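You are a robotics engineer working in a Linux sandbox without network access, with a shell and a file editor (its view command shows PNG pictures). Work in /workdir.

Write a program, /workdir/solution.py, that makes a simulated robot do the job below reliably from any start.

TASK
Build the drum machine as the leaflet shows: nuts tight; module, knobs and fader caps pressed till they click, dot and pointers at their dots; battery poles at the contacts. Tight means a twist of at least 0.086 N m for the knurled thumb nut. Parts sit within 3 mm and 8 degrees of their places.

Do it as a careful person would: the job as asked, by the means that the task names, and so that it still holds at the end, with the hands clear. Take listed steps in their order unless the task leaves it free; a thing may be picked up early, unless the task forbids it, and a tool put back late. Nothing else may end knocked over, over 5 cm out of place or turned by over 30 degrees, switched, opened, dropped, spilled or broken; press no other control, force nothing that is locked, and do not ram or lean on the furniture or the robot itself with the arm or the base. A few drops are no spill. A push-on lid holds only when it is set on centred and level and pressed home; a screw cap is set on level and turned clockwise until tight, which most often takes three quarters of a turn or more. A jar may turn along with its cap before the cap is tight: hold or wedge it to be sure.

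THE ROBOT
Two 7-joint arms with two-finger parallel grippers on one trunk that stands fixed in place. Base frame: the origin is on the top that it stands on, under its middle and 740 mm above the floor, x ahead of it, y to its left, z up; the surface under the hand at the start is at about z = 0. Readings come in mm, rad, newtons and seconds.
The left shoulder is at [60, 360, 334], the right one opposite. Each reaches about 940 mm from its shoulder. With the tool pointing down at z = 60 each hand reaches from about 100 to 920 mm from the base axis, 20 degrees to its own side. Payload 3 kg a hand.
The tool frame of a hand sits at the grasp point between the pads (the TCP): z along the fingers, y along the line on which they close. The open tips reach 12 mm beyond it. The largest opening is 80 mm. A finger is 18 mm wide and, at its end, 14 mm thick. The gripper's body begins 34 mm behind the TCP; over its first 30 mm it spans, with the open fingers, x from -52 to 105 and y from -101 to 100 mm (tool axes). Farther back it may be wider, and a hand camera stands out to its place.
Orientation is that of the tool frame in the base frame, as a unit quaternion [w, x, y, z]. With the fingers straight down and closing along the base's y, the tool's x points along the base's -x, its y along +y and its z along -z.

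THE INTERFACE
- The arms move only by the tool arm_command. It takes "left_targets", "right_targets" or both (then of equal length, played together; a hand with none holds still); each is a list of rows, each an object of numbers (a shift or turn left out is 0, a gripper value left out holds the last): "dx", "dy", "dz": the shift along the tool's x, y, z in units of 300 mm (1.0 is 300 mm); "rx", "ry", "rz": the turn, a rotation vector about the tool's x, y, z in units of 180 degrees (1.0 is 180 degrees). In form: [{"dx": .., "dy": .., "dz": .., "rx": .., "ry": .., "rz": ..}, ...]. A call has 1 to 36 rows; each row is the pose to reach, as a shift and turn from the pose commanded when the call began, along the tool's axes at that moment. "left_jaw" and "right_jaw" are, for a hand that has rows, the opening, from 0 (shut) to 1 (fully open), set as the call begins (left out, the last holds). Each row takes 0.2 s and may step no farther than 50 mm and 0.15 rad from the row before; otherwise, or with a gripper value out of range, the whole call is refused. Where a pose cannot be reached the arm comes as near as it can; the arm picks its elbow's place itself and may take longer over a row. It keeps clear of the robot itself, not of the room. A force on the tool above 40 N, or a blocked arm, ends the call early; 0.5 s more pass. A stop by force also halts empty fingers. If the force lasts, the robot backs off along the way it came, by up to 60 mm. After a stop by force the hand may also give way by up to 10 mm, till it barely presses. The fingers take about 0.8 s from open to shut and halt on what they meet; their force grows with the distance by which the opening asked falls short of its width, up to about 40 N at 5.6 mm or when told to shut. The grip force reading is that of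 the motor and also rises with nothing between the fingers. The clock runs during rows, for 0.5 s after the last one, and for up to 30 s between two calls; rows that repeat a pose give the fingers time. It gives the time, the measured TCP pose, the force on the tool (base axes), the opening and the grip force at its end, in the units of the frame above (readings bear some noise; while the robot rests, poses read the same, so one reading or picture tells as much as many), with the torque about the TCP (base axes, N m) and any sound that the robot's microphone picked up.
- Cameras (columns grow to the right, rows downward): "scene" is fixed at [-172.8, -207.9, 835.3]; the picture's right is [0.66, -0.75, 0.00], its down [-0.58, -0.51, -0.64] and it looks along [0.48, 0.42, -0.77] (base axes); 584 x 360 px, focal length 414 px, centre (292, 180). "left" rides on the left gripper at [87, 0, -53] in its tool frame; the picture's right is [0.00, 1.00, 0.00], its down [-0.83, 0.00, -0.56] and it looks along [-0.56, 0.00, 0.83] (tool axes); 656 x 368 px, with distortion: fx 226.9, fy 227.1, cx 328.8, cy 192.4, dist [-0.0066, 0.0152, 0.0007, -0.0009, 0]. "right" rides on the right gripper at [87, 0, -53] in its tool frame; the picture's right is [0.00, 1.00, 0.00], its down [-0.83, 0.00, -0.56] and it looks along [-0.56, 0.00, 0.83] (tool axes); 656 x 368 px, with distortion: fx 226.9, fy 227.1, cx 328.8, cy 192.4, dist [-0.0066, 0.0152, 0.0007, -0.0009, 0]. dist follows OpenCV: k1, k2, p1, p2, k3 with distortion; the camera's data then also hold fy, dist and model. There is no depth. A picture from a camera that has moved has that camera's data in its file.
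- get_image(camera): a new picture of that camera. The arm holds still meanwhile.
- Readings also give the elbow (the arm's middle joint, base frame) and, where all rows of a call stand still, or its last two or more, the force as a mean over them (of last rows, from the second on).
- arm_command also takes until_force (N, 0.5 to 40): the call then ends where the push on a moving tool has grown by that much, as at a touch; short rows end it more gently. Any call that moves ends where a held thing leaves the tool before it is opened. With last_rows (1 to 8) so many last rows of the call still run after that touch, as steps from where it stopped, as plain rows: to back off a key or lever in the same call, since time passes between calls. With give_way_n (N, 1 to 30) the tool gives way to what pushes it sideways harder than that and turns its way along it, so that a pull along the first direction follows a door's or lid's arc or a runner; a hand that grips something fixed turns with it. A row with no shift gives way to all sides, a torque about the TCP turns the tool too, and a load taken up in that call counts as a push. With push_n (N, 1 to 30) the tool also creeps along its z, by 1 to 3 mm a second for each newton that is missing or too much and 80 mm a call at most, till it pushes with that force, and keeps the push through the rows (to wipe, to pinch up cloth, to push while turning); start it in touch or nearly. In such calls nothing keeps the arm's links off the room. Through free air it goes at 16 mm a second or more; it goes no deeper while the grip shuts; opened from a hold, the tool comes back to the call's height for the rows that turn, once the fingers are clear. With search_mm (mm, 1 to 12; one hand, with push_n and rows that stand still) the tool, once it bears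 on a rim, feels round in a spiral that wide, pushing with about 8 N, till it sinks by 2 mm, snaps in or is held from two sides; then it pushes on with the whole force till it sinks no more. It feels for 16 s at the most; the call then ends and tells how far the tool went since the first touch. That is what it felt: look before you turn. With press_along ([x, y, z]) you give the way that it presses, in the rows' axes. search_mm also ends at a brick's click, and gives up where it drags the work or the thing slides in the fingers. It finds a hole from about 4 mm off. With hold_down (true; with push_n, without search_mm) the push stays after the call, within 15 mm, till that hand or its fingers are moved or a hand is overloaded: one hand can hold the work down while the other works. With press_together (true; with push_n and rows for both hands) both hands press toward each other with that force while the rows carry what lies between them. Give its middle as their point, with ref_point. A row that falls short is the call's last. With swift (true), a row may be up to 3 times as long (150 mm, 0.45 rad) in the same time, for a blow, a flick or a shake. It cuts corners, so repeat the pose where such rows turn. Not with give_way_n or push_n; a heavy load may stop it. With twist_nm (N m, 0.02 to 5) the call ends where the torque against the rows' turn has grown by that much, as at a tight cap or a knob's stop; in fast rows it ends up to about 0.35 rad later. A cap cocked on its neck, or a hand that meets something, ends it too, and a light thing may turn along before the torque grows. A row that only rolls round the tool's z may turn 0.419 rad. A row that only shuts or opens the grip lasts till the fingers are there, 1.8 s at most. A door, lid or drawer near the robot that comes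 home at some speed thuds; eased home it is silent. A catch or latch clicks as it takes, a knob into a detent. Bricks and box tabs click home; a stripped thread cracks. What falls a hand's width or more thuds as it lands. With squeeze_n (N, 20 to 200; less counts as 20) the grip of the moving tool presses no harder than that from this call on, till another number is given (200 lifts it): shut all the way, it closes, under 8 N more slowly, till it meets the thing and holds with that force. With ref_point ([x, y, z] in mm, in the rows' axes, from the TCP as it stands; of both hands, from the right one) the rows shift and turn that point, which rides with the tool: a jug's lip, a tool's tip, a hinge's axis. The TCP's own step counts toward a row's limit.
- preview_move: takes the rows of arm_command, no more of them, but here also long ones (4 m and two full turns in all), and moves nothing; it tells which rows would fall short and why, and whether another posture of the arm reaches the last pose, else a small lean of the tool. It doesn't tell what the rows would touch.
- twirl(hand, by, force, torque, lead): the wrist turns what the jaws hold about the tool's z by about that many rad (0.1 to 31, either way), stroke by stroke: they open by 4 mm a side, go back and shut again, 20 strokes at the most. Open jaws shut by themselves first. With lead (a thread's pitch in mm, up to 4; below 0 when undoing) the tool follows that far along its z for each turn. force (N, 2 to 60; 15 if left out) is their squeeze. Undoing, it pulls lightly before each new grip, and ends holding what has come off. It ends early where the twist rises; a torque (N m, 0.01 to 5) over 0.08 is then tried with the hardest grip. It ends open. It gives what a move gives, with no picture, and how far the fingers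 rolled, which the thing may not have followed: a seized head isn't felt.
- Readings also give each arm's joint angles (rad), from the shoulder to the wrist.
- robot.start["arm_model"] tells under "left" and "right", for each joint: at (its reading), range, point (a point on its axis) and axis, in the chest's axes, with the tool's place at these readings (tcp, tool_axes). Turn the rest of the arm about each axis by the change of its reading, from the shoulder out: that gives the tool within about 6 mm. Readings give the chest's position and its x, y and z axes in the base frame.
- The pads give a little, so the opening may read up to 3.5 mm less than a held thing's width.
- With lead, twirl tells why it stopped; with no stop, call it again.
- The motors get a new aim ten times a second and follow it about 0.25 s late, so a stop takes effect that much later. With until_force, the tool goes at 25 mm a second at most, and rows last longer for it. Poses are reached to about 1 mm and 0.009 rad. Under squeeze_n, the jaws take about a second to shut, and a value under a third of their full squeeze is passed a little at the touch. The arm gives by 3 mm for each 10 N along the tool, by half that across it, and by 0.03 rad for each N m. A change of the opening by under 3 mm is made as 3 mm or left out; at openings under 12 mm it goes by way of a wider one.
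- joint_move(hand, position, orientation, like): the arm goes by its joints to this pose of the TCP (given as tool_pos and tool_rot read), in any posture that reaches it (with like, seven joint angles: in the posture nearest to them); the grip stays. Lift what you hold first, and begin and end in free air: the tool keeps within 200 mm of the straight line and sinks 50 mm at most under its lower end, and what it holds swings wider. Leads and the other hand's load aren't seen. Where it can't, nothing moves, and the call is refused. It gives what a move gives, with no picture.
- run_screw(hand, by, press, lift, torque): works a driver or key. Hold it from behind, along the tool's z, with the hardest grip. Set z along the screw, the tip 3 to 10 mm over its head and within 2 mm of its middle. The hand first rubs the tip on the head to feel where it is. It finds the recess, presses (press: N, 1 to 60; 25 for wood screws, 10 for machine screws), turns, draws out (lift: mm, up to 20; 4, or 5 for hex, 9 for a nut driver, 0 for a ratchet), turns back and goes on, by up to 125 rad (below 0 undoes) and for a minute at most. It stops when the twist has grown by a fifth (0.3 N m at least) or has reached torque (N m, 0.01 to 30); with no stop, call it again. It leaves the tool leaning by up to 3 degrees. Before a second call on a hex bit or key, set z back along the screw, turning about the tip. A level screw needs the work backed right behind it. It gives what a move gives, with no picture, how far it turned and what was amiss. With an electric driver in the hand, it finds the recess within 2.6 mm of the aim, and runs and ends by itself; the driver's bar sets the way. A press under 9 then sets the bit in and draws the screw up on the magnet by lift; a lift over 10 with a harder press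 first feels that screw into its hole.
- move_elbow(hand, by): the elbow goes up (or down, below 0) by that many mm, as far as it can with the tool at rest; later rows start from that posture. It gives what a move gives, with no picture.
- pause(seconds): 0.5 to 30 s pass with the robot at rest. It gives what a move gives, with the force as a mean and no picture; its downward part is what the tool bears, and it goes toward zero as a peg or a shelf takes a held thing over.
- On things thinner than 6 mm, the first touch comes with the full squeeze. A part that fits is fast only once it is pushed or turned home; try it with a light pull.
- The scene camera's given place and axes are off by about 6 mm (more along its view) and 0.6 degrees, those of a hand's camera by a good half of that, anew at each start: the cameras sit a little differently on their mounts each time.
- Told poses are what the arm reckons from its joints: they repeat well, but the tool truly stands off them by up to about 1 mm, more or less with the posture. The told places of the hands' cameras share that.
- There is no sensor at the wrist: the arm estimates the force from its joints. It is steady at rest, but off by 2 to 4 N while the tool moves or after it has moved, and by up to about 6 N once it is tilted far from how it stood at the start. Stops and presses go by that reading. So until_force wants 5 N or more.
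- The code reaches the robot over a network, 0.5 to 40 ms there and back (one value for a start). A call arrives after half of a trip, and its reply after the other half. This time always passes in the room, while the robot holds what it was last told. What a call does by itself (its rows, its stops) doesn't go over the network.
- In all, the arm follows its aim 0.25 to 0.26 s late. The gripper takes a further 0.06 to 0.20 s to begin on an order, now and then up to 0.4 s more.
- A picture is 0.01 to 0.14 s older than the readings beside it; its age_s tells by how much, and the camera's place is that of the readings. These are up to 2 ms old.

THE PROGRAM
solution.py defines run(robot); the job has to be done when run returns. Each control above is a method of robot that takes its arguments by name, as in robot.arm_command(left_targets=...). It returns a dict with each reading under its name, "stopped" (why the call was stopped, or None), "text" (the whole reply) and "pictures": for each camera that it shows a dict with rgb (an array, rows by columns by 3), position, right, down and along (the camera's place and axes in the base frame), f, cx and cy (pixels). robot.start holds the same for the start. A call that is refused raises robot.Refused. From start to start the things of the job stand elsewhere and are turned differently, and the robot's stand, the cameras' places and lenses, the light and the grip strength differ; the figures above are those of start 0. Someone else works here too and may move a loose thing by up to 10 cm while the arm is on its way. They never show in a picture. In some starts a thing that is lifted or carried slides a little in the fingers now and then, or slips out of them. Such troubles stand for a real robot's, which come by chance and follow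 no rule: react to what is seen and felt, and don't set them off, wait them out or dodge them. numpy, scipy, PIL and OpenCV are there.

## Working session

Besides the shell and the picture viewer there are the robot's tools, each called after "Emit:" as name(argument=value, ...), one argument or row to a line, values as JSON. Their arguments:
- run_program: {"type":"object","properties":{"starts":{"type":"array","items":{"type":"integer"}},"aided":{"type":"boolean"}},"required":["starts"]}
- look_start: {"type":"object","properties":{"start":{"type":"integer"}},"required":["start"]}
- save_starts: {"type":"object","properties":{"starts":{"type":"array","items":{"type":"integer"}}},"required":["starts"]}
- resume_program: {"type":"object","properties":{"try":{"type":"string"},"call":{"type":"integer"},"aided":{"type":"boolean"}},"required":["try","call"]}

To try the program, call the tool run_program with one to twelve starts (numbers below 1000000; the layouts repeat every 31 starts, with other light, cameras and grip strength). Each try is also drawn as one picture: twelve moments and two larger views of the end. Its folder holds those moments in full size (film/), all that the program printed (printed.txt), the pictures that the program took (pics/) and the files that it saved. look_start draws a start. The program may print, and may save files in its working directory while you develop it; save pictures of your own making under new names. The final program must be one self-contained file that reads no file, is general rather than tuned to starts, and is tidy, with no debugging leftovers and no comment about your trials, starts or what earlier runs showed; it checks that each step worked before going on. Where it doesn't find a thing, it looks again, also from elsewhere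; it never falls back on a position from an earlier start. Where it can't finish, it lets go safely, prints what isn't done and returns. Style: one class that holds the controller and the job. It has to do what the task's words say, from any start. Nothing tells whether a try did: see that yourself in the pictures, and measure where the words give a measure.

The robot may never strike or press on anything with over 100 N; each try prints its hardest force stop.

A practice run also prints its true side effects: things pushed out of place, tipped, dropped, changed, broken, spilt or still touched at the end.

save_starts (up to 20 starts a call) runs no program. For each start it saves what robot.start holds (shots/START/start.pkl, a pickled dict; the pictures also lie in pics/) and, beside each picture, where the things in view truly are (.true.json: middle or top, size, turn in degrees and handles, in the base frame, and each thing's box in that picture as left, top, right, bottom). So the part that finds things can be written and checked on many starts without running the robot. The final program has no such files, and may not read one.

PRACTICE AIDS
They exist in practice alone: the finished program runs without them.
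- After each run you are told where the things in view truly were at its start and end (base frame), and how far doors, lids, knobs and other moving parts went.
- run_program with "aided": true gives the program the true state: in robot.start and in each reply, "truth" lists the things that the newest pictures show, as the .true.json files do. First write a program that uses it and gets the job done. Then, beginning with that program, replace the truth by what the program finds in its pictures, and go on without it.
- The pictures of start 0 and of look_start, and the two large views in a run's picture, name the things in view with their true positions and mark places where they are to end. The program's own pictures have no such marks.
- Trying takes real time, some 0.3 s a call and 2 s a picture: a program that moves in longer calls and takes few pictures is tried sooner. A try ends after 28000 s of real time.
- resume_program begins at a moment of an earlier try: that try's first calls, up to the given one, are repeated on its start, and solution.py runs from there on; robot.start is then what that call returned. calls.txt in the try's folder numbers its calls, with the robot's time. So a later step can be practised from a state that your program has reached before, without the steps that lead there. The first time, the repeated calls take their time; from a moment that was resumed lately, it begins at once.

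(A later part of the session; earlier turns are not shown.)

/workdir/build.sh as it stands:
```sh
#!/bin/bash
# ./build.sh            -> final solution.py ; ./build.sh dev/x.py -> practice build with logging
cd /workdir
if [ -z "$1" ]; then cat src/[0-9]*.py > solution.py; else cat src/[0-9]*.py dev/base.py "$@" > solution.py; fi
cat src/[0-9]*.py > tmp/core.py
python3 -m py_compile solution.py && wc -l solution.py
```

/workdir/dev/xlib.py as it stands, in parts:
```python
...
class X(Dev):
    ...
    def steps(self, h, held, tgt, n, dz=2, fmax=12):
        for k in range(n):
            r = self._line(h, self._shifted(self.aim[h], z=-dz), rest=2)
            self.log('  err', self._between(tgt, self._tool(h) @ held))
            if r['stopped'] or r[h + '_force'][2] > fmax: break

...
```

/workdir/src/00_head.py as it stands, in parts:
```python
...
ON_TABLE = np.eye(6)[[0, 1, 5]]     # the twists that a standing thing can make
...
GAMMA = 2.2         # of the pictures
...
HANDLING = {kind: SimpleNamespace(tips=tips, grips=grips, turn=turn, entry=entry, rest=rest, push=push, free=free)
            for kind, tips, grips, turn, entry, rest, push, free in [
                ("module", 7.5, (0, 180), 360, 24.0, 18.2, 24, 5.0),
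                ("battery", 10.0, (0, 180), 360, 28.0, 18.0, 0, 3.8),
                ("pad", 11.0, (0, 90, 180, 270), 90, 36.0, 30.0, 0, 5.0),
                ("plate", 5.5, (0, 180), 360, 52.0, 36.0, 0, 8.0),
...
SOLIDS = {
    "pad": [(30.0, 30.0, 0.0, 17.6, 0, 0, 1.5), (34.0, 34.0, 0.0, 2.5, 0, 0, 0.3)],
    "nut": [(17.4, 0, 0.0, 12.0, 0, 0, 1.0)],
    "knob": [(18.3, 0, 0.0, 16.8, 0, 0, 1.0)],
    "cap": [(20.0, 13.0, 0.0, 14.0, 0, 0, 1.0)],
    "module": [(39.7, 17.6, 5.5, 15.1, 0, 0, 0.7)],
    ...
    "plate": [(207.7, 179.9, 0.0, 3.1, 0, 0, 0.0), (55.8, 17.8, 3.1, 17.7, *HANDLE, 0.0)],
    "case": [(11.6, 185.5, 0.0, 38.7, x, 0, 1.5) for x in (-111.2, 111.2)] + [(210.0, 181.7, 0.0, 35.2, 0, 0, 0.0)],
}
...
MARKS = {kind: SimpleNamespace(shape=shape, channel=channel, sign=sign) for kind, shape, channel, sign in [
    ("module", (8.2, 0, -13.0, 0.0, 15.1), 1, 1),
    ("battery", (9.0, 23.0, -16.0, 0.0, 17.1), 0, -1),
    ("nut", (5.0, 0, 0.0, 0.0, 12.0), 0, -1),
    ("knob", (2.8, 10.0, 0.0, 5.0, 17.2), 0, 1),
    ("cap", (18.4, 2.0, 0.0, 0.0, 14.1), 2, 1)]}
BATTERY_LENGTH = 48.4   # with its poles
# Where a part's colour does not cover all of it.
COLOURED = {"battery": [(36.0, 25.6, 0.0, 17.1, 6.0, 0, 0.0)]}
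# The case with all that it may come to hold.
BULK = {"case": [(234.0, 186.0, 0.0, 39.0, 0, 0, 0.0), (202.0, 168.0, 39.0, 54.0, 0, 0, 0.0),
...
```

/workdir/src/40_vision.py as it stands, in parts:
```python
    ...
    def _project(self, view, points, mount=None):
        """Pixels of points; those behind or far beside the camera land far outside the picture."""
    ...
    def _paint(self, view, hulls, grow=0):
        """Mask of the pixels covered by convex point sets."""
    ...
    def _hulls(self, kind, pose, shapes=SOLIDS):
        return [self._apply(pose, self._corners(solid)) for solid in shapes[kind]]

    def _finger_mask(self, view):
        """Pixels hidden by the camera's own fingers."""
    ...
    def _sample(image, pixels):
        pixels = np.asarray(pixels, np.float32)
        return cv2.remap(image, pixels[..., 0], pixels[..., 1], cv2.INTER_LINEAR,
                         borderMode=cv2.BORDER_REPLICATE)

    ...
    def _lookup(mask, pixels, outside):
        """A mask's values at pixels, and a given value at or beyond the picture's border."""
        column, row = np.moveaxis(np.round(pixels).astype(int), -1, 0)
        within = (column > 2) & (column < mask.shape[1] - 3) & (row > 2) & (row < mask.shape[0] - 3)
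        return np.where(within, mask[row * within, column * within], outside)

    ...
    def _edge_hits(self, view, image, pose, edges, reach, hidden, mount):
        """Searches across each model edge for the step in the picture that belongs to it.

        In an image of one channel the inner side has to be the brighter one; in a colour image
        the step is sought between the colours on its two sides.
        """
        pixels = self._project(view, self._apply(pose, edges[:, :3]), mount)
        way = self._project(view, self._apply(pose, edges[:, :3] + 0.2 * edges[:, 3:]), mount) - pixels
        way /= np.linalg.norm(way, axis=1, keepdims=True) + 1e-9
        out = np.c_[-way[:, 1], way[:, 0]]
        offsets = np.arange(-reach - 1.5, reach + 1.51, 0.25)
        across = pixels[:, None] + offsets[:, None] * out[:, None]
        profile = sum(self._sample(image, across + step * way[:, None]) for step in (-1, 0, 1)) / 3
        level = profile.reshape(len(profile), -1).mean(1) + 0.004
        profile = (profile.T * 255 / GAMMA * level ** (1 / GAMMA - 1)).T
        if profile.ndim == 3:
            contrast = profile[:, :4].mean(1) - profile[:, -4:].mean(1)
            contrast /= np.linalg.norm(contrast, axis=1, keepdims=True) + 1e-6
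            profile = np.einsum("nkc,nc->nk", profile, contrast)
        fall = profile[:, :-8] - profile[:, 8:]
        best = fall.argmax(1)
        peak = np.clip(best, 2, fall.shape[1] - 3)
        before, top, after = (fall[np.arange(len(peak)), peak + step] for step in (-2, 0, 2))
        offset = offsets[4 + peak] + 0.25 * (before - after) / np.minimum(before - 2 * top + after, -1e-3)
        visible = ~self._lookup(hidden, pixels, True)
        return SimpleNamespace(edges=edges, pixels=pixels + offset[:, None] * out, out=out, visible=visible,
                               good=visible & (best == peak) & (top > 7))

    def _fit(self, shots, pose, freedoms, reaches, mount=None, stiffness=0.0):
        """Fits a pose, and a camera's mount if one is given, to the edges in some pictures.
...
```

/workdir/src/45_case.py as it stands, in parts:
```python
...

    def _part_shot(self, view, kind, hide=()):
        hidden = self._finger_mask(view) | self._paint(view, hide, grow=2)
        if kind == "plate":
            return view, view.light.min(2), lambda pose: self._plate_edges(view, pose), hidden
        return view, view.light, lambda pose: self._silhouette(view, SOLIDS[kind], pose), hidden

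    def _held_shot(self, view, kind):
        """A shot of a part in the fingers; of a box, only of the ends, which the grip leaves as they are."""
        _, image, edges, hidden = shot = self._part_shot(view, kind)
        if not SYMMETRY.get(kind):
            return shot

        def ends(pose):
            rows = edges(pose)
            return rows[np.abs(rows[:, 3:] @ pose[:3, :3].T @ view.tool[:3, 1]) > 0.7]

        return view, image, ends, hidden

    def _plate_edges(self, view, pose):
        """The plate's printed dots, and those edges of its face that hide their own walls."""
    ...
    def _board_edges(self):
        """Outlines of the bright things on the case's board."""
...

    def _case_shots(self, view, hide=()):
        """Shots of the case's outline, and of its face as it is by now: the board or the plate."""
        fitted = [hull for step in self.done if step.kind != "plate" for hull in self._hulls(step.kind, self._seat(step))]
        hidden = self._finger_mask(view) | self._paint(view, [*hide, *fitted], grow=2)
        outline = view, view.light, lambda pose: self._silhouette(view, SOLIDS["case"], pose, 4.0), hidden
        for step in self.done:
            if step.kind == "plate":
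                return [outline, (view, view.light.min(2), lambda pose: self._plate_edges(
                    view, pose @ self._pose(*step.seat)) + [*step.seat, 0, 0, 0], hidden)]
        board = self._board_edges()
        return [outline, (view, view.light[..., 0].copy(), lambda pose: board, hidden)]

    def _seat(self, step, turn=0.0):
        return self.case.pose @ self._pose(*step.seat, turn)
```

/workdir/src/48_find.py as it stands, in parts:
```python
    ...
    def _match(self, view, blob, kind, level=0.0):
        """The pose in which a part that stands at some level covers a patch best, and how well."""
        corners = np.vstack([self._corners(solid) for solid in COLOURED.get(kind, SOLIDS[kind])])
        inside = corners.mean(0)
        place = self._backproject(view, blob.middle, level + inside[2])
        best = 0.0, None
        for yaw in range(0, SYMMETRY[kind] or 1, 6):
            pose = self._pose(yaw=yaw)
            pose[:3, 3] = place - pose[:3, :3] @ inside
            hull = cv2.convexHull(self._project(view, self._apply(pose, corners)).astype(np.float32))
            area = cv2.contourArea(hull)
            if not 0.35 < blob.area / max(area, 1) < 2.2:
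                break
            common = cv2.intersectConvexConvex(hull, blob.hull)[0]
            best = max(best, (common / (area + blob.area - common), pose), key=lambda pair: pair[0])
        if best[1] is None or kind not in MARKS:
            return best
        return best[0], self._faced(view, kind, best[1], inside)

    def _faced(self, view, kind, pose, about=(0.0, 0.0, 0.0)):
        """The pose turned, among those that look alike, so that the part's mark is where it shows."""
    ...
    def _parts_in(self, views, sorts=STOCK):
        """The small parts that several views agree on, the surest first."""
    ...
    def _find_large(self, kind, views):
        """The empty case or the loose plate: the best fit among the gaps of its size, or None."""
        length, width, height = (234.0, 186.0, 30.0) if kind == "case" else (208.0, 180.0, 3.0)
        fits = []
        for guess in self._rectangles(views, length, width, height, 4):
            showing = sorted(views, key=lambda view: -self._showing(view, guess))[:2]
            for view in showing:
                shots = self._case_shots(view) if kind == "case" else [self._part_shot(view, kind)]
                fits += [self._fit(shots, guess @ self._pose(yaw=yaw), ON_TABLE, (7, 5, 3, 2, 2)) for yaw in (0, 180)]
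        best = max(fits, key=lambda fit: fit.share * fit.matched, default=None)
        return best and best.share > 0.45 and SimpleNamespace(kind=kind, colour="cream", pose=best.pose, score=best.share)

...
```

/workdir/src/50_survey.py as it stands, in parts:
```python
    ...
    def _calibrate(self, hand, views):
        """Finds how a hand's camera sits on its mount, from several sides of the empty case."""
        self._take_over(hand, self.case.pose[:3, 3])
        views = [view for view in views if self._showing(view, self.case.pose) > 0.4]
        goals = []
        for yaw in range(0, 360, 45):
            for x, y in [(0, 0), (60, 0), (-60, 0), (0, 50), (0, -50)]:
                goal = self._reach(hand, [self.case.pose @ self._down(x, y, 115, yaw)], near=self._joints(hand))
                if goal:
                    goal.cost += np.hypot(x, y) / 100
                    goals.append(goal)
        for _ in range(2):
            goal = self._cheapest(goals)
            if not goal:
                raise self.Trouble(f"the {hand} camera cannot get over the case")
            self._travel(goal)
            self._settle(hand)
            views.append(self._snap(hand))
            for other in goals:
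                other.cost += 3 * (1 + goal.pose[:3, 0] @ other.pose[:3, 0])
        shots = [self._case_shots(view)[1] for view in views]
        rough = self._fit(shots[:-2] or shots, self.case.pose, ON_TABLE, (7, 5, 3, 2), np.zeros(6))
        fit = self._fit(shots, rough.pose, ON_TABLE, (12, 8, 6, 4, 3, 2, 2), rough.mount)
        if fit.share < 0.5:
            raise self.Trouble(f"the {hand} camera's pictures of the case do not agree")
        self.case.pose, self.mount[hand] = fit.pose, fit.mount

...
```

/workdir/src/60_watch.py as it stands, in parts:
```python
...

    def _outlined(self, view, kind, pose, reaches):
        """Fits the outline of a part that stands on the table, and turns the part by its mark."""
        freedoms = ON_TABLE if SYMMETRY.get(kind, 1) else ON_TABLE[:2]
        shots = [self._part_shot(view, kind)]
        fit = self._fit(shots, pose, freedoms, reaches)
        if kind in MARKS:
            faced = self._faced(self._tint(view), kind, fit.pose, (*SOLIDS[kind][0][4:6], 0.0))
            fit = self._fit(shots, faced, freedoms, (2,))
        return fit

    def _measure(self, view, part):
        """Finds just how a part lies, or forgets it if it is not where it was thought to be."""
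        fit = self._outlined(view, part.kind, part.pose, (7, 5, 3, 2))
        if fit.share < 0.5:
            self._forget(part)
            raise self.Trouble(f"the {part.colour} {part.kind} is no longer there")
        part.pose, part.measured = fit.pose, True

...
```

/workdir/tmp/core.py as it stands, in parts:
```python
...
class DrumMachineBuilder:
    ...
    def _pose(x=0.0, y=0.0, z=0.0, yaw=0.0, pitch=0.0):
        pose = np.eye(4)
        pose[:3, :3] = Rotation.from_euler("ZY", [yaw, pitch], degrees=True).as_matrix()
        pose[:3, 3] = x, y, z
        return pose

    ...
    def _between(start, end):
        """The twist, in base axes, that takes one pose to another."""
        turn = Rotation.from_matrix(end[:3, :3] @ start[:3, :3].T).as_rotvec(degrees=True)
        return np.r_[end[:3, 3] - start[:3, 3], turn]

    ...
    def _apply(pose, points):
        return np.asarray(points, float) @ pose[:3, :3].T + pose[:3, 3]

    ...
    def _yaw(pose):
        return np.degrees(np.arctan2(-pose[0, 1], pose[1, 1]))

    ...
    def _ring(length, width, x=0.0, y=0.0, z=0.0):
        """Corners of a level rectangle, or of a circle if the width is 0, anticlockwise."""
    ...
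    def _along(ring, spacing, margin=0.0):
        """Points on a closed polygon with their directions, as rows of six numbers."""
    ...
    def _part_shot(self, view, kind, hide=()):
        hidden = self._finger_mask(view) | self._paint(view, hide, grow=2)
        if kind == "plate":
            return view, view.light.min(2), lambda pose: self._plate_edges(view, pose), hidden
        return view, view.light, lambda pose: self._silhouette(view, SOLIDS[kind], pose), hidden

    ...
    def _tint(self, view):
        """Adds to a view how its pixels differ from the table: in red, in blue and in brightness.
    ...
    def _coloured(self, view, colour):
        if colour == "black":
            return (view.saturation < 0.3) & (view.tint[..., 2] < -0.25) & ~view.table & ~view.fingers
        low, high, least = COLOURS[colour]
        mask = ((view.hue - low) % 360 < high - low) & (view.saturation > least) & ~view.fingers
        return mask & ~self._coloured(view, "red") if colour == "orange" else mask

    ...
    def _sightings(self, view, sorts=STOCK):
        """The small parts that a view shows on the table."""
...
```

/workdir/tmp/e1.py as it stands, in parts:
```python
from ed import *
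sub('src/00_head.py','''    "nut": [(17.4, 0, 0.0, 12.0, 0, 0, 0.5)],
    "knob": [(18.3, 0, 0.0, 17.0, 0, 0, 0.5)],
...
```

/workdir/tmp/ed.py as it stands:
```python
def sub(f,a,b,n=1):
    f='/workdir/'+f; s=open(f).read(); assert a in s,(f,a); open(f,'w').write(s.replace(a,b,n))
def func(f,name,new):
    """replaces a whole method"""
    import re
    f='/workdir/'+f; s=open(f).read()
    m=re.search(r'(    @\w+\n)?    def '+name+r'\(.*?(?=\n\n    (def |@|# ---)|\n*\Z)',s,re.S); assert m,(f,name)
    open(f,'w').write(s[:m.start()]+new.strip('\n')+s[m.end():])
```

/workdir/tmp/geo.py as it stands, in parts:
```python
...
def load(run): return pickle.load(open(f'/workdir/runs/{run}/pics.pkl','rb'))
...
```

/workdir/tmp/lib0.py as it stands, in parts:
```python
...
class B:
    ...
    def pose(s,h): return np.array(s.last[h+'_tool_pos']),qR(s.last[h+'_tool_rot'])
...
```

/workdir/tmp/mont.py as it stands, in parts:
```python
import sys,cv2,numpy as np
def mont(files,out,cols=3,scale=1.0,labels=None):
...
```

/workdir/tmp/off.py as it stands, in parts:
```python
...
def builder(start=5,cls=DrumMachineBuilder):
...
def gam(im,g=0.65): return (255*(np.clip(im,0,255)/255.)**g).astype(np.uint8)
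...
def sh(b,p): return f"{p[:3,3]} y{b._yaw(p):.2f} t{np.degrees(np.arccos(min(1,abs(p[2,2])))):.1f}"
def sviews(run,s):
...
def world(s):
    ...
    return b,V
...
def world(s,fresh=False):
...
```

View /workdir/tmp/a.png

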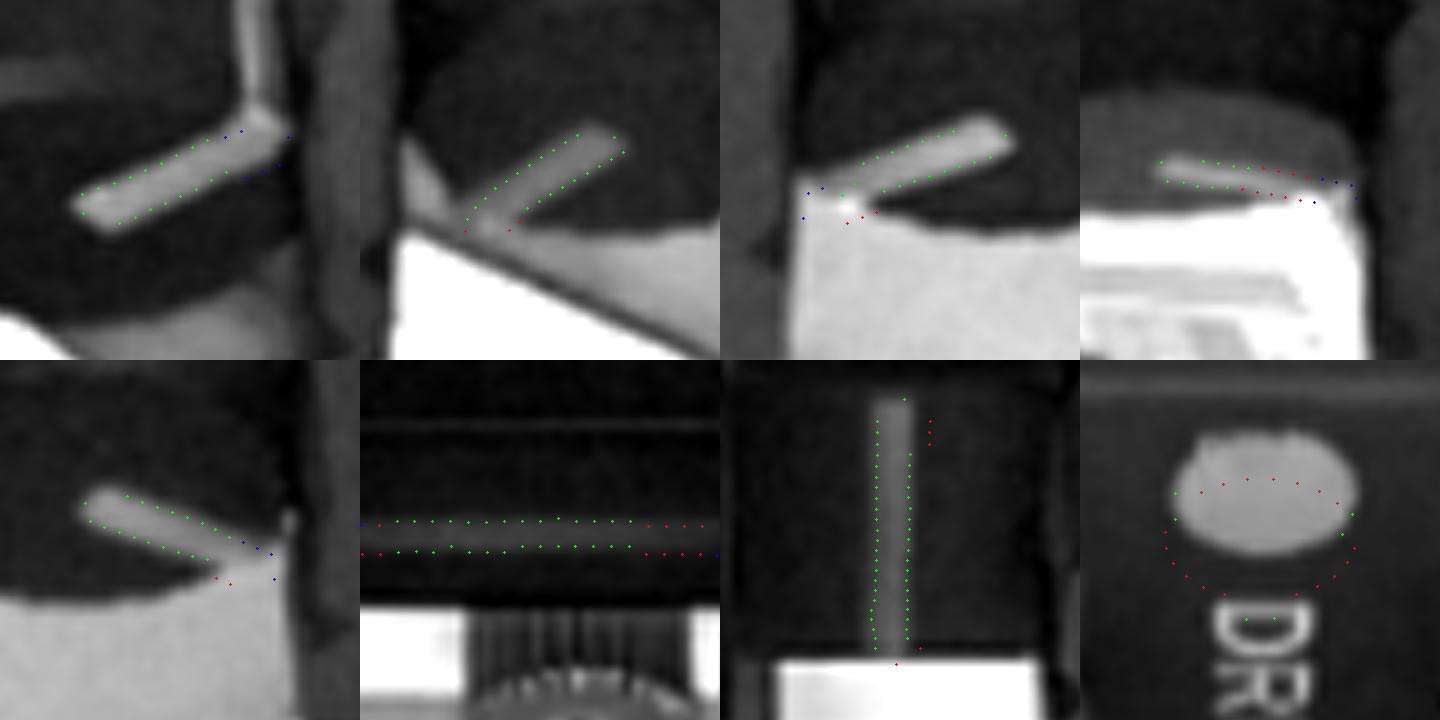

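```bash
cd /workdir/tmp; cp -r ../src /workdir/tmp/src_032; cat > e2.py <<'EOF'
from ed import *
func('src/40_vision.py','_silhouette','''
    def _across(self, view, poses, edges, mount=None):
        """The pixels of a model's edge points in one or many poses, and the ways along and out of the edges."""
        pixels, ahead = (self._project(view, points @ np.swapaxes(poses[..., :3, :3], -1, -2) + poses[..., None, :3, 3], mount)
                         for points in (edges[:, :3], edges[:, :3] + 0.2 * edges[:, 3:]))
        way = (ahead - pixels) / (np.linalg.norm(ahead - pixels, axis=-1, keepdims=True) + 1e-9)
        return pixels, way, way[..., ::-1] * [-1, 1]

    def _hunt(self, shots, pose, ways, turns=(0,)):
        """The pose, shifted by some multiples of given ways and turned, that puts its edges on the strongest steps."""
        shifts = np.array([np.sum(parts, 0) for parts in product(*(np.outer(counts, way) for way, counts in ways))])
        best = -np.inf, pose
        for turn in turns:
            poses = np.tile(pose @ self._pose(yaw=turn), (len(shifts), 1, 1))
            poses[:, :3, 3] += shifts
            scores = np.zeros(len(poses))
            for view, image, edges, hidden in shots:
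                pixels, _, out = self._across(view, poses, edges(pose))
                inner, outer = (self._sample(image, pixels + side * out) ** (1 / GAMMA) for side in (-1, 1))
                step = np.linalg.norm(inner - outer, axis=2) if image.ndim == 3 else np.maximum(inner - outer, 0)
                scores += np.where(self._lookup(hidden, pixels, True), 0.15, np.sqrt(np.minimum(step, 0.25))).sum(1)
            best = max(best, (scores.max(), poses[scores.argmax()]), key=lambda pair: pair[0])
        return best[1]
''')
sub('src/40_vision.py','''        pixels = self._project(view, self._apply(pose, edges[:, :3]), mount)
        way = self._project(view, self._apply(pose, edges[:, :3] + 0.2 * edges[:, 3:]), mount) - pixels
        way /= np.linalg.norm(way, axis=1, keepdims=True) + 1e-9
        out = np.c_[-way[:, 1], way[:, 0]]
''','''        pixels, way, out = self._across(view, pose, edges, mount)
''')
func('src/45_case.py','_part_shot','''
    def _part_shots(self, view, kind):
        """Shots of a part: of its top's rim, which no shadow blurs, and of its mark."""
        hidden = self._finger_mask(view)
        if kind == "plate":
            return [(view, view.light.min(2), lambda pose: self._plate_edges(view, pose), hidden)]
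        rim = self._rim(SOLIDS[kind][0], 1.5)
        shots = [(view, view.light, lambda pose: rim, hidden)]
        if kind in MARKS:
            mark = MARKS[kind]
            edges = self._along(self._ring(*mark.shape)[::mark.sign], 0.7, margin=0.3 * bool(mark.shape[1]))
            edges = edges[edges[:, 1] < 7.5] if kind == "knob" else edges
            shots.append((view, view.light[..., mark.channel].copy(), lambda pose: edges, hidden))
        return shots
''')
func('src/45_case.py','_held_shot','''
    def _rim(self, solid, spacing):
        """Edge points round the top of a solid, half way over its rounded edge."""
        length, width, _, top, x, y, radius = solid
        ring = self._ring(length - 0.6 * radius, width and width - 0.6 * radius, x, y, top - 0.3 * radius)
        return self._along(ring, spacing, margin=(radius + 0.5) * bool(width))
''')
func('src/45_case.py','_case_shots','''
    def _case_shots(self, view, hide=()):
        """Shots of the case's face as it is by now, the board or the plate, and of its cheeks."""
        fitted = [hull for step in self.done if step.kind != "plate" for hull in self._hulls(step.kind, self._seat(step))]
        hidden = self._finger_mask(view) | self._paint(view, [*hide, *fitted], grow=2)
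        rims = np.vstack([self._rim(solid, 5.0) for solid in SOLIDS["case"]])
        cheeks = view, view.light, lambda pose: rims, hidden
        for step in self.done:
            if step.kind == "plate":
                return [(view, view.light.min(2), lambda pose: self._plate_edges(
                    view, pose @ self._pose(*step.seat)) + [*step.seat, 0, 0, 0], hidden), cheeks]
        board = self._board_edges()
        return [(view, view.light[..., 0].copy(), lambda pose: board, hidden), cheeks]
''')
sub('src/00_head.py''',''' for x in (-111.2, 111.2)] + [(210.0, 181.7, 0.0, 35.2, 0, 0, 0.0)],''',''' for x in (-111.2, 111.2)],''')
sub('src/50_survey.py','self._case_shots(view)[1]','self._case_shots(view)[0]')
EOF
python3 e2.py; cd ..; ./build.sh; cd tmp; cat > t34.py <<'EOF'
# residuals of rim edges relative to mark-only fits (mm, outward positive), by side
from off import *
from collections import defaultdict
R=defaultdict(list)
for run,s in ((32,3),(32,14),(32,5),(32,1),(30,3),(30,14),(30,5),(30,1)):
    b=builder(s); V=sviews(run,s)
    for i,v in enumerate(V[:-1]):
        if not v.tag.startswith('grasp') or not getattr(V[i+1],'held',None): continue
        kind=v.tag.split()[1]
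        if kind not in MARKS: continue
        b.mount[v.camera]=v.mount; P=v.tool@V[i+1].held[1]
        for j in (i-1,i,i+1):
            w=V[j]; p=P if j<=i else w.tool@w.held[1]
            shots=b._part_shots(w,kind); r=np.arange(-3,3.1,.5)
            p=b._hunt(shots,p,[((1,0,0),r),((0,1,0),r)],range(-9,10,3) if kind=='knob' else (0,))
            f=b._fit(shots[1:],p,ON_TABLE if kind in('knob',) else ON_TABLE[:2],(1.5,1.5))
            if f.share<.6: continue
            view,image,edges,hidden=shots[0]; E=edges(0)
            h=b._edge_hits(w,image,f.pose,E,2,hidden,None); px=b._project(w,b._apply(f.pose,E[:,:3]))
            res=((h.pixels-px)*h.out).sum(1)*np.linalg.norm(w.centre-f.pose[:3,3]-[0,0,12])/227
            n=np.c_[E[:,4],-E[:,3],0*E[:,3]]@f.pose[:3,:3].T@w.tool[:3,0]
            for name,m in (('near',n>.7),('far',n<-.7),('side',abs(n)<.5)):
                if (m&h.good).sum()>2: R[kind,'hover' if j<i else 'hand',name].append(np.median(res[m&h.good]))
for k in sorted(R): print(k,len(R[k]),round(np.mean(R[k]),2),round(np.std(R[k]),2))
EOF
python3 t34.py
```

```text
1607 solution.py
('battery', 'hand', 'far') 5 0.5 0.17
('battery', 'hand', 'near') 1 -0.21 0.0
('battery', 'hand', 'side') 4 0.33 0.6
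('battery', 'hover', 'far') 2 -0.4 0.72
('battery', 'hover', 'near') 1 -0.48 0.0
('battery', 'hover', 'side') 2 -0.03 0.33
('cap', 'hand', 'far') 3 0.13 0.05
('cap', 'hand', 'near') 3 0.06 0.35
('cap', 'hover', 'far') 2 0.0 0.01
('cap', 'hover', 'near') 2 0.23 0.04
('cap', 'hover', 'side') 2 -0.06 0.02
('knob', 'hand', 'far') 10 0.31 0.18
('knob', 'hand', 'near') 4 -0.63 0.25
('knob', 'hover', 'far') 5 0.17 0.19
('knob', 'hover', 'near') 4 0.55 0.39
('knob', 'hover', 'side') 5 0.34 0.39
('module', 'hand', 'far') 16 0.05 0.3
('module', 'hand', 'near') 16 -0.34 0.53
('module', 'hover', 'far') 8 0.16 0.21
('module', 'hover', 'near') 8 0.07 0.15
('module', 'hover', 'side') 8 0.04 0.05
('nut', 'hand', 'far') 15 0.0 0.11
('nut', 'hand', 'near') 13 -0.51 0.49
('nut', 'hover', 'far') 8 -0.38 0.07
('nut', 'hover', 'near') 8 0.04 0.45
('nut', 'hover', 'side') 8 -0.36 0.26
```

```bash
cd /workdir/tmp; cat > e3.py <<'EOF'
from ed import *
import re
def drop(f,name):
    f='/workdir/'+f; s=open(f).read()
    m=re.search(r'\n\n(    @\w+\n)?    def '+name+r'\(.*?(?=\n\n    (def |@|# ---)|\n*\Z)',s,re.S); assert m,(f,name)
    open(f,'w').write(s[:m.start()]+s[m.end():])
open('ed.py','a').write('''
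def drop(f,name):
    import re
    f='/workdir/'+f; s=open(f).read()
    m=re.search(r'\\n\\n(    @\\w+\\n)?    def '+name+r'\\(.*?(?=\\n\\n    (def |@|# ---)|\\n*\\Z)',s,re.S); assert m,(f,name)
    open(f,'w').write(s[:m.start()]+s[m.end():])
''')
drop('src/48_find.py','_faced')
sub('src/48_find.py','''        if best[1] is None or kind not in MARKS:
            return best
        return best[0], self._faced(view, kind, best[1], inside)''','''        return best''')
sub('src/48_find.py','COLOURED.get(kind, SOLIDS[kind])','SOLIDS[kind]')
sub('src/00_head.py','''# Where a part's colour does not cover all of it.
COLOURED = {"battery": [(36.0, 25.6, 0.0, 17.1, 6.0, 0, 0.0)]}
''','')
sub('src/48_find.py','[self._part_shot(view, kind)]','self._part_shots(view, kind)')
func('src/60_watch.py','_outlined','''
    def _locate(self, view, kind, pose, ways, turn):
        """Fits a small part to a picture: shifted along some ways by some steps, and turned within a range."""
        shots = self._part_shots(view, kind)
        turn *= kind != "nut"
        pose = self._hunt(shots, pose, ways, np.arange(-turn / 2, turn / 2 + 1, 4))
        freedoms = [(*way, 0, 0, 0) for way, _ in ways] + [(0, 0, 0, *30 * pose[:3, 2])] * bool(turn)
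        fit = self._fit(shots, pose, freedoms, (2, 1.5), stiffness=0.3)
        if kind in MARKS and kind != "battery":
            fine = self._fit(shots[1:], fit.pose, freedoms, (1.5, 1.5), stiffness=3.0)
            fit.pose, fit.share = fine.pose, min(fit.share + 0.2, fine.share)
        return fit
''')
sub('src/60_watch.py','''        fit = self._outlined(view, part.kind, part.pose, (7, 5, 3, 2))
''','''        if part.kind == "plate":
            fit = self._fit(self._part_shots(view, "plate"), part.pose, ON_TABLE, (7, 5, 3, 2))
        else:
            ways = [(way, np.arange(-8, 9)) for way in np.eye(3)[:2]]
            fit = self._locate(view, part.kind, part.pose, ways, HANDLING[part.kind].turn)
''')
EOF
python3 e3.py; cd ..; ./build.sh; cd tmp; cat > t35.py <<'EOF'
# all hover pictures: sighting -> locate, against truth
from off import *
import time
for run,s in ((32,3),(32,14),(32,5),(32,1),(30,3),(30,14),(30,5),(30,1)):
    b=builder(s); V=sviews(run,s); b.table_tint=pickle.load(open(f'/workdir/runs/0{run}_start{s}/world.pkl','rb'))['table_tint']
    for i,v in enumerate(V[:-1]):
        if not v.tag.startswith('hover') or 'plate' in v.tag: continue
        kind=v.tag.split()[1]; b.mount[v.camera]=v.mount; b.case=NS(kind='case',pose=v.case)
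        c=v.tool[:3,3]+v.tool[:3,2]*(v.tool[2,3]-20)/-v.tool[2,2]
        seen=[p for p in b._parts_in([v]) if p.kind==kind and np.hypot(*(p.pose[:2,3]-c[:2]))<25]
        if not seen: print(run,s,i,kind,'NOT SEEN'); continue
        p=seen[0]; t0=time.time()
        f=b._locate(v,kind,p.pose,[(w,np.arange(-8,9)) for w in np.eye(3)[:2]],HANDLING[kind].turn)
        tr=[t for t in v.truth if np.hypot(*(f.pose[:2,3]-t['centre'][:2]))<15]
        T=HANDLING[kind].turn
        e=tr and f"err {f.pose[:2,3]-tr[0]['centre'][:2]} {(b._yaw(f.pose)-tr[0]['yaw']+T/2)%T-T/2:.1f}"
        print(run,s,i,p.colour,kind,'d',b._between(p.pose,f.pose)[[0,1,5]].round(1),f'{f.share:.2f}',e or '',f'{time.time()-t0:.1f}s')
EOF
python3 t35.py
```

```text
1600 solution.py
32 3 16 purple module d [  0.9  -0.4 179. ] 1.00 err [-0.72 -0.09] -0.0 0.5s
32 3 20 orange battery d [ 3.4 -0.7  1.7] 0.70 err [-1.02  1.39] -0.3 0.8s
32 3 24 blue pad d [-0.3 -0.3 -2. ] 0.98 err [0.53 0.57] 1.0 0.1s
32 3 28 yellow pad d [-0.6 -0.4  3. ] 0.95 err [0.58 0.75] 0.0 0.1s
32 3 32 red pad d [-0.7  0.1  1.8] 1.00 err [0.38 0.05] -0.2 0.1s
32 3 33 red pad d [-0.3 -0.1  2.1] 1.00 err [0.43 0.3 ] 0.1 0.1s
32 3 37 red pad d [-0.1  0.7 -3.4] 1.00 err [0.72 0.66] 0.6 0.1s
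32 3 41 blue pad d [ 0.7  0.3 -0.1] 1.00 err [0.73 0.34] -0.1 0.1s
32 3 45 pad NOT SEEN
32 3 46 yellow pad d [-0.1 -3.3 -2.1] 0.89 err [-0.07 -0.38] -0.1 0.1s
32 3 49 yellow pad d [-0.2  0.5 -0.3] 0.95 err [0.05 0.32] 0.7 0.1s
32 3 58 yellow nut d [-0.3 -0.2  0. ] 1.00 err [-0.21  0.47] -2.0 0.0s
32 3 62 nut NOT SEEN
32 3 66 nut NOT SEEN
32 3 67 yellow nut d [-0.7  0.3  0. ] 1.00 err [-0.34 -0.37] 11.0 0.0s
32 3 71 yellow nut d [ 0.6 -0.1  0. ] 1.00 err [0.01 0.25] 14.0 0.0s
32 3 75 black knob d [  -0.3   -0.4 -122.7] 0.97  0.3s
32 3 80 teal knob d [ -0.4   0.3 -88.1] 1.00 err [0.  0.2] -1.1 0.3s
32 3 81 teal knob d [  0.   -0.4 -87.2] 1.00 err [ 0.4  -0.61] -0.2 0.3s
32 3 85 black knob d [  -0.2   -0.2 -147.7] 1.00 err [-0.23 -0.12] -2.7 0.3s
32 3 89 teal knob d [  0.5   0.5 -95.6] 1.00  0.3s
32 3 90 teal knob d [  0.1   0.1 -91.6] 1.00  0.3s
32 3 93 teal knob d [  0.4  -0.  -87.7] 1.00  0.3s
32 3 97 orange cap d [-0.4 -0.3 -0.7] 1.00  0.2s
32 3 101 orange cap d [-0.6  0.4  1.8] 1.00  0.2s
32 3 153 cap NOT SEEN
32 3 154 cap NOT SEEN
32 14 16 purple module d [   0.9    0.  -176.6] 1.00 err [0.68 0.92] 0.4 0.5s
32 14 20 orange battery d [-6.8 -3.1  2.3] 0.79 err [2.43 1.41] 0.3 0.8s
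32 14 24 blue pad d [-0.7 -0.2  0.7] 0.97 err [0.68 0.7 ] 0.7 0.1s
32 14 28 yellow pad d [-0.   0.3 -1.6] 0.94 err [1.06 0.46] 0.4 0.1s
32 14 32 red pad d [-0.8  0.4  3.2] 1.00 err [0.06 0.8 ] 0.2 0.1s
32 14 36 red pad d [0.1 0.1 2. ] 0.97 err [-1.59  0.33] -0.0 0.1s
32 14 38 pad NOT SEEN
32 14 40 pad NOT SEEN
32 14 42 pad NOT SEEN
32 14 44 pad NOT SEEN
32 14 48 blue pad d [-0.3 -0.1  1.2] 1.00 err [-0.97  0.3 ] 1.2 0.1s
32 14 52 pad NOT SEEN
32 14 61 yellow nut d [-0.8  0.1  0. ] 1.00 err [0.7 0.1] 11.0 0.0s
32 14 65 nut NOT SEEN
32 14 66 yellow nut d [-0.4 -0.2  0. ] 1.00 err [0.52 0.19] 0.0 0.0s
32 14 69 yellow nut d [0. 0. 0.] 1.00 err [ 1.24 -0.17] -7.0 0.0s
32 14 72 yellow nut d [-0.2  0.2  0. ] 1.00 err [0.7  0.15] -7.0 0.0s
32 14 85 yellow nut d [-0.2  0.2  0. ] 1.00 err [-1.94 -0.09] -7.0 0.0s
32 5 16 purple module d [ -0.2  -1.  177.8] 1.00 err [-0.46  1.04] -0.2 0.5s
32 5 20 orange battery d [-0.9 -2.2 -3.1] 0.66 err [-0.3   0.97] -0.1 0.8s
32 5 21 orange battery d [-0.7 -2.4  2.3] 0.71 err [-1.4  -0.49] 0.3 0.8s
32 5 22 orange battery d [-0.1 -2.1 -3.7] 0.70 err [-0.9  -0.89] 0.3 0.8s
32 5 23 orange battery d [-1.8 -2.3  0.8] 0.71 err [-0.55 -0.84] -1.2 0.8s
32 5 24 orange battery d [-0.2 -2.1 -3.5] 0.74 err [0.09 0.78] 0.5 0.9s
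32 5 25 orange battery d [-2.1 -2.5 -5.4] 0.71 err [-0.79  0.1 ] -1.4 0.8s
32 5 26 orange battery d [-2.  -3.1  0.4] 0.66 err [-0.78 -1.14] -1.6 0.8s
32 5 30 orange battery d [-2.5 -3.2 -4.3] 0.63 err [-0.59 -0.33] -0.3 0.8s
32 5 31 orange battery d [-2.  -3.2  0.8] 0.64 err [-0.74 -1.24] -1.2 0.8s
32 5 34 orange battery d [-3.3 -3.5  0.2] 0.63 err [-0.37 -0.08] -0.8 0.8s
32 5 38 blue pad d [0.1 0.3 3.8] 0.94 err [0.19 0.81] -0.2 0.1s
32 5 43 yellow pad d [  2.8   0.8 -13. ] 0.98 err [-0.33  0.26] -0.0 0.1s
32 5 44 pad NOT SEEN
32 5 48 red pad d [ 0.4  0.4 -1.1] 0.83 err [0.77 0.92] 0.9 0.1s
32 5 52 red pad d [-1.  -0.2 -1.1] 1.00 err [-0.42  0.48] -0.1 0.1s
32 5 56 blue pad d [ 0.2  0.3 -3.3] 0.92 err [-0.26  0.86] -0.3 0.1s
32 1 16 purple module d [ -1.2   0.4 176.6] 1.00 err [ 0.83 -0.31] -1.4 0.6s
32 1 20 orange battery d [-0.3 -2.2  1.9] 0.71 err [ 0.08 -0.58] 0.9 1.0s
32 1 21 orange battery d [-0.2 -2.1  1.5] 0.66 err [-0.55  1.24] 0.5 0.7s
32 1 22 orange battery d [-0.4 -2.8  1.6] 0.65 err [0.05 0.33] 0.6 0.8s
32 1 23 orange battery d [-0.7 -2.9  2.4] 0.77 err [ 0.27 -0.26] 1.4 0.8s
32 1 24 orange battery d [-0.5 -2.5  1.8] 0.54 err [ 1.14 -0.5 ] 0.8 0.8s
32 1 26 orange battery d [-0.8 -2.4 -0.7] 0.63 err [ 0.47 -0.84] -1.7 0.8s
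32 1 28 orange battery d [-1.1 -2.5 -0.4] 0.60 err [ 0.36 -1.11] -1.4 0.8s
32 1 30 orange battery d [-1.  -2.2 -1. ] 0.65 err [ 0.54 -0.76] -2.0 0.8s
32 1 32 orange battery d [-1.1 -2.3 -0.7] 0.61 err [ 0.53 -0.83] -1.7 0.9s
30 3 16 purple module d [  0.9  -0.3 178.9] 1.00 err [-0.54 -0.11] -0.1 0.5s
30 3 20 orange battery d [ 3.2 -0.7  1.6] 0.68 err [-0.89  1.39] -0.4 0.7s
30 3 24 blue pad d [-0.3 -0.4 -2.7] 1.00 err [0.65 0.21] 0.3 0.1s
30 3 28 yellow pad d [-0.6 -0.4  3.1] 1.00 err [0.  0.5] 0.1 0.1s
30 3 32 red pad d [-0.7  0.   2. ] 1.00 err [0.15 0.33] -0.0 0.1s
30 3 33 red pad d [-0.5 -0.3  2.3] 1.00 err [ 0.31 -0.2 ] 0.3 0.1s
30 3 37 red pad d [0.4 0.5 2.9] 1.00 err [0.91 0.84] 0.9 0.1s
30 3 41 blue pad d [ 0.8  0.5 -0.8] 1.00 err [1.23 0.62] -0.8 0.1s
30 14 16 purple module d [   1.     0.1 -176.7] 1.00 err [0.74 1.  ] 0.3 0.5s
30 14 20 orange battery d [-6.4 -3.   1. ] 0.84 err [-0.17  1.21] -1.0 0.8s
30 5 16 purple module d [ -0.2  -1.1 177.8] 1.00 err [-0.46  0.85] -0.2 0.5s
30 5 20 orange battery d [-0.5 -2.1 -3.3] 0.72 err [-0.23  0.91] -0.3 0.8s
30 5 21 orange battery d [-0.1 -1.5  3.1] 0.71 err [-0.16  0.92] 0.1 0.8s
30 5 22 orange battery d [-0.2 -1.6  3.5] 0.72 err [-0.07  0.74] 0.5 0.8s
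30 5 23 orange battery d [-0.2 -1.7  3.1] 0.71 err [-0.39  0.93] 1.1 0.8s
30 5 24 orange battery d [-0.1 -1.6  3. ] 0.68 err [-0.04  0.7 ] 1.0 0.8s
30 5 25 orange battery d [ 0.1 -1.7  2. ] 0.71 err [-0.55  0.82] -0.0 0.8s
30 5 26 orange battery d [-0.1 -1.5  2.1] 0.73 err [-0.15  0.74] 1.1 0.8s
30 5 27 orange battery d [-0.2 -1.7  2.2] 0.72 err [-0.9   1.37] 1.2 0.8s
30 5 28 orange battery d [-0.1 -1.2  1.3] 0.73 err [-0.86  0.93] 0.3 0.8s
30 5 29 orange battery d [ 0.  -1.5  2.5] 0.73 err [0.16 0.85] 0.5 0.8s
30 5 30 orange battery d [-0.4 -1.5  1.2] 0.71 err [-1.08  1.04] 0.2 0.8s
30 5 31 orange battery d [-0.4 -1.7  0.9] 0.70 err [-0.31  1.05] 0.9 0.8s
30 5 32 orange battery d [-0.1 -1.6  0.4] 0.71 err [-0.42  1.62] 0.4 0.8s
30 1 16 purple module d [ -1.4   0.2 177.2] 1.00 err [ 1.04 -0.49] -0.8 0.5s
```

```bash
cd /workdir/tmp; cat > t36.py <<'EOF'
from off import *
ims=[]
for run,s,i in ((32,3,45),(32,3,62),(32,3,66),(32,14,38),(32,14,52),(32,14,65),(32,5,44)):
    b=builder(s); V=sviews(run,s); b.table_tint=pickle.load(open(f'/workdir/runs/0{run}_start{s}/world.pkl','rb'))['table_tint']
    v=V[i]; b.mount[v.camera]=v.mount; b.case=NS(kind='case',pose=v.case); b._tint(v)
    c=v.tool[:3,3]+v.tool[:3,2]*(v.tool[2,3]-20)/-v.tool[2,2]
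    print(run,s,i,v.tag,sh(b,v.tool),c,[(p.kind,p.colour,p.pose[:2,3].round(),round(p.score,2)) for p in b._sightings(v) if np.hypot(*(p.pose[:2,3]-c[:2]))<60])
    u=b._project(v,np.r_[c[:2],12]).round().astype(int); print('   hue',v.hue[u[1]+4,u[0]],v.saturation[u[1]+4,u[0]])
    m=np.zeros_like(v.raw); m[v.table]=(0,90,0)
    for col,rgb in dict(red=(255,0,0),yellow=(255,255,0),blue=(0,0,255),orange=(255,128,0)).items(): m[b._coloured(v,col)]=rgb
    ims.append(np.hstack([gam(v.raw),m])[::2,::2,::-1])
ims.append(ims[0]*0)
cv2.imwrite('a.png',np.vstack([np.hstack(ims[i:i+2]) for i in range(0,8,2)]))
EOF
python3 t36.py
```

```text
32 3 45 hover pad [ 162.5 -240.8   99.5] y-101.77 t0.3 [ 162.82 -240.95   20.  ] []
   hue -74.438705 1.6446948
32 3 62 hover nut [ 106.2 -127.5   90.3] y-90.16 t0.2 [ 106.4 -127.5   20. ] []
   hue -60.423462 0.75546867
32 3 66 hover nut [ 215.9 -201.1   89.8] y-0.34 t0.2 [ 216.18 -201.1    20.  ] []
   hue -66.50614 0.9750557
32 14 38 hover pad [164.3  93.3  97.6] y156.10 t0.3 [164.39  92.96  20.  ] []
   hue -4.932784 1.340783
32 14 52 hover pad [ 113.3 -191.7   98.3] y-125.90 t0.3 [ 113.3  -192.05   20.  ] []
   hue -74.99096 1.670095
32 14 65 hover nut [ 249.3 -198.3   90. ] y-0.23 t0.1 [ 249.16 -198.3    20.  ] []
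   hue -30.714697 0.7896302
32 5 44 hover pad [147.4 -17.4  97.4] y179.31 t0.2 [147.4  -17.09  20.  ] []
   hue -76.72372 1.7598529
```

View /workdir/tmp/a.png

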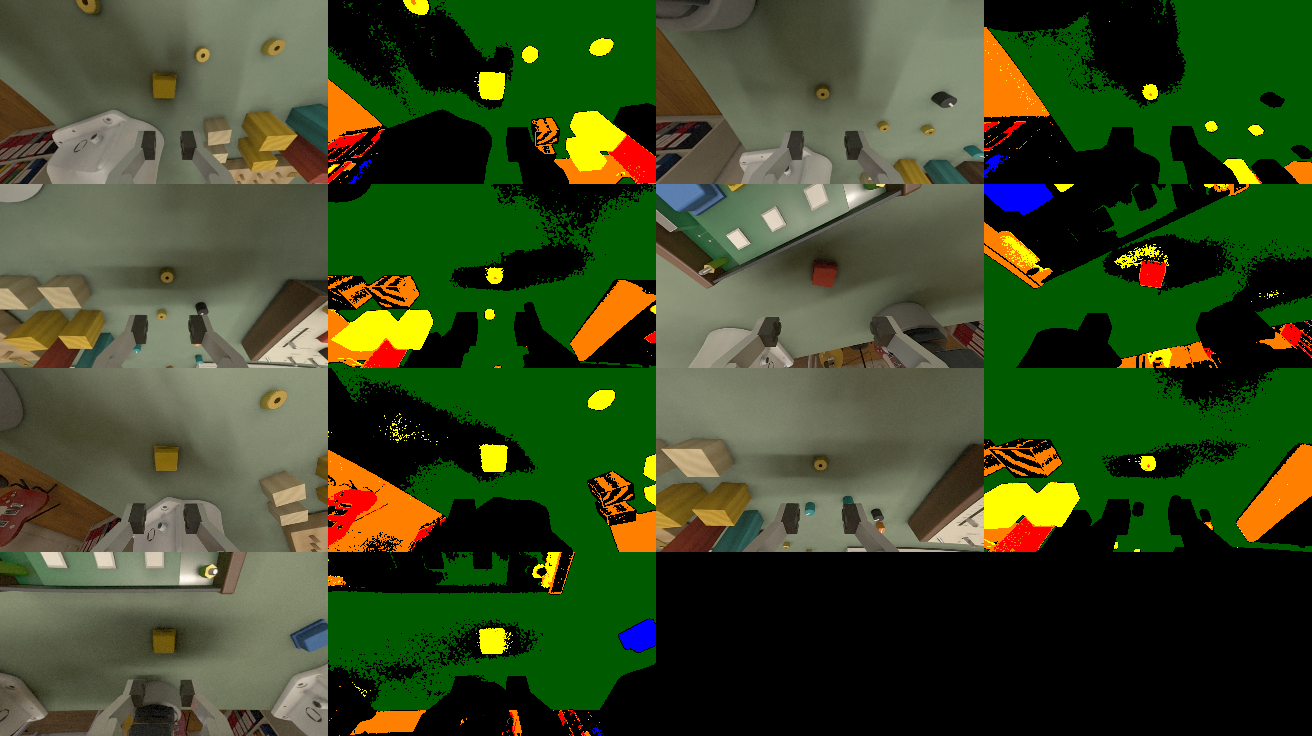

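```bash
cd /workdir/tmp; cat > t37.py <<'EOF'
from off import *
for run,s,i in ((32,3,45),(32,3,62),(32,3,66),(32,14,38),(32,14,52),(32,14,65),(32,5,44),(32,5,56),(32,1,24)):
    b=builder(s); V=sviews(run,s); b.table_tint=pickle.load(open(f'/workdir/runs/0{run}_start{s}/world.pkl','rb'))['table_tint']
    v=V[i]; b.mount[v.camera]=v.mount; b._tint(v)
    c=v.tool[:3,3]+v.tool[:3,2]*(v.tool[2,3]-20)/-v.tool[2,2]
    P=np.vstack([b._ring(d,0,*c[:2],0) for d in range(76,120,4)]); t=b._sample(v.tint,b._project(v,P)[None])[0]
    o=np.argsort(t[:,2]); print(s,i,*[t[k].mean(0) for k in np.array_split(o,5)], t[o[:50]].std(0))
EOF
python3 t37.py
```

```text
3 45 [ 0.07 -0.16 -0.71] [ 0.04 -0.1  -0.57] [ 0.04 -0.06 -0.44] [ 0.02 -0.03 -0.31] [ 0.01 -0.03 -0.13] [0.02 0.02 0.05]
3 62 [ 0.05 -0.17 -0.76] [ 0.05 -0.12 -0.63] [ 0.04 -0.06 -0.42] [ 0.02 -0.04 -0.31] [ 0.02 -0.03 -0.22] [0.02 0.02 0.03]
3 66 [ 0.04 -0.13 -0.54] [ 0.04 -0.1  -0.44] [ 0.02 -0.04 -0.22] [ 0.02 -0.03 -0.11] [ 0.02 -0.02 -0.04] [0.02 0.02 0.03]
14 38 [ 0.07 -0.2  -1.06] [ 0.06 -0.16 -0.79] [ 0.05 -0.11 -0.66] [ 0.03 -0.06 -0.4 ] [ 0.02 -0.03 -0.15] [0.05 0.09 0.11]
14 52 [ 0.06 -0.14 -0.61] [ 0.06 -0.11 -0.54] [ 0.05 -0.08 -0.45] [ 0.03 -0.06 -0.36] [ 0.03 -0.04 -0.19] [0.02 0.02 0.02]
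14 65 [ 0.05 -0.11 -0.56] [ 0.03 -0.08 -0.45] [ 0.01 -0.04 -0.22] [ 0.02 -0.03 -0.07] [ 0.02 -0.01  0.04] [0.01 0.02 0.03]
5 44 [ 0.02 -0.13 -0.83] [ 0.02 -0.09 -0.72] [ 0.01 -0.06 -0.63] [ 0.   -0.03 -0.42] [ 0.01  0.01 -0.12] [0.02 0.04 0.06]
5 56 [ 0.05 -0.17 -0.76] [ 0.03 -0.12 -0.65] [ 0.02 -0.09 -0.55] [ 0.02 -0.05 -0.43] [ 0.01 -0.03 -0.28] [0.03 0.03 0.03]
1 24 [ 0.02 -0.01 -0.82] [ 0.02 -0.01 -0.58] [ 0.02 -0.   -0.42] [ 0.01  0.01 -0.16] [0.01 0.02 0.  ] [0.01 0.03 0.26]
```

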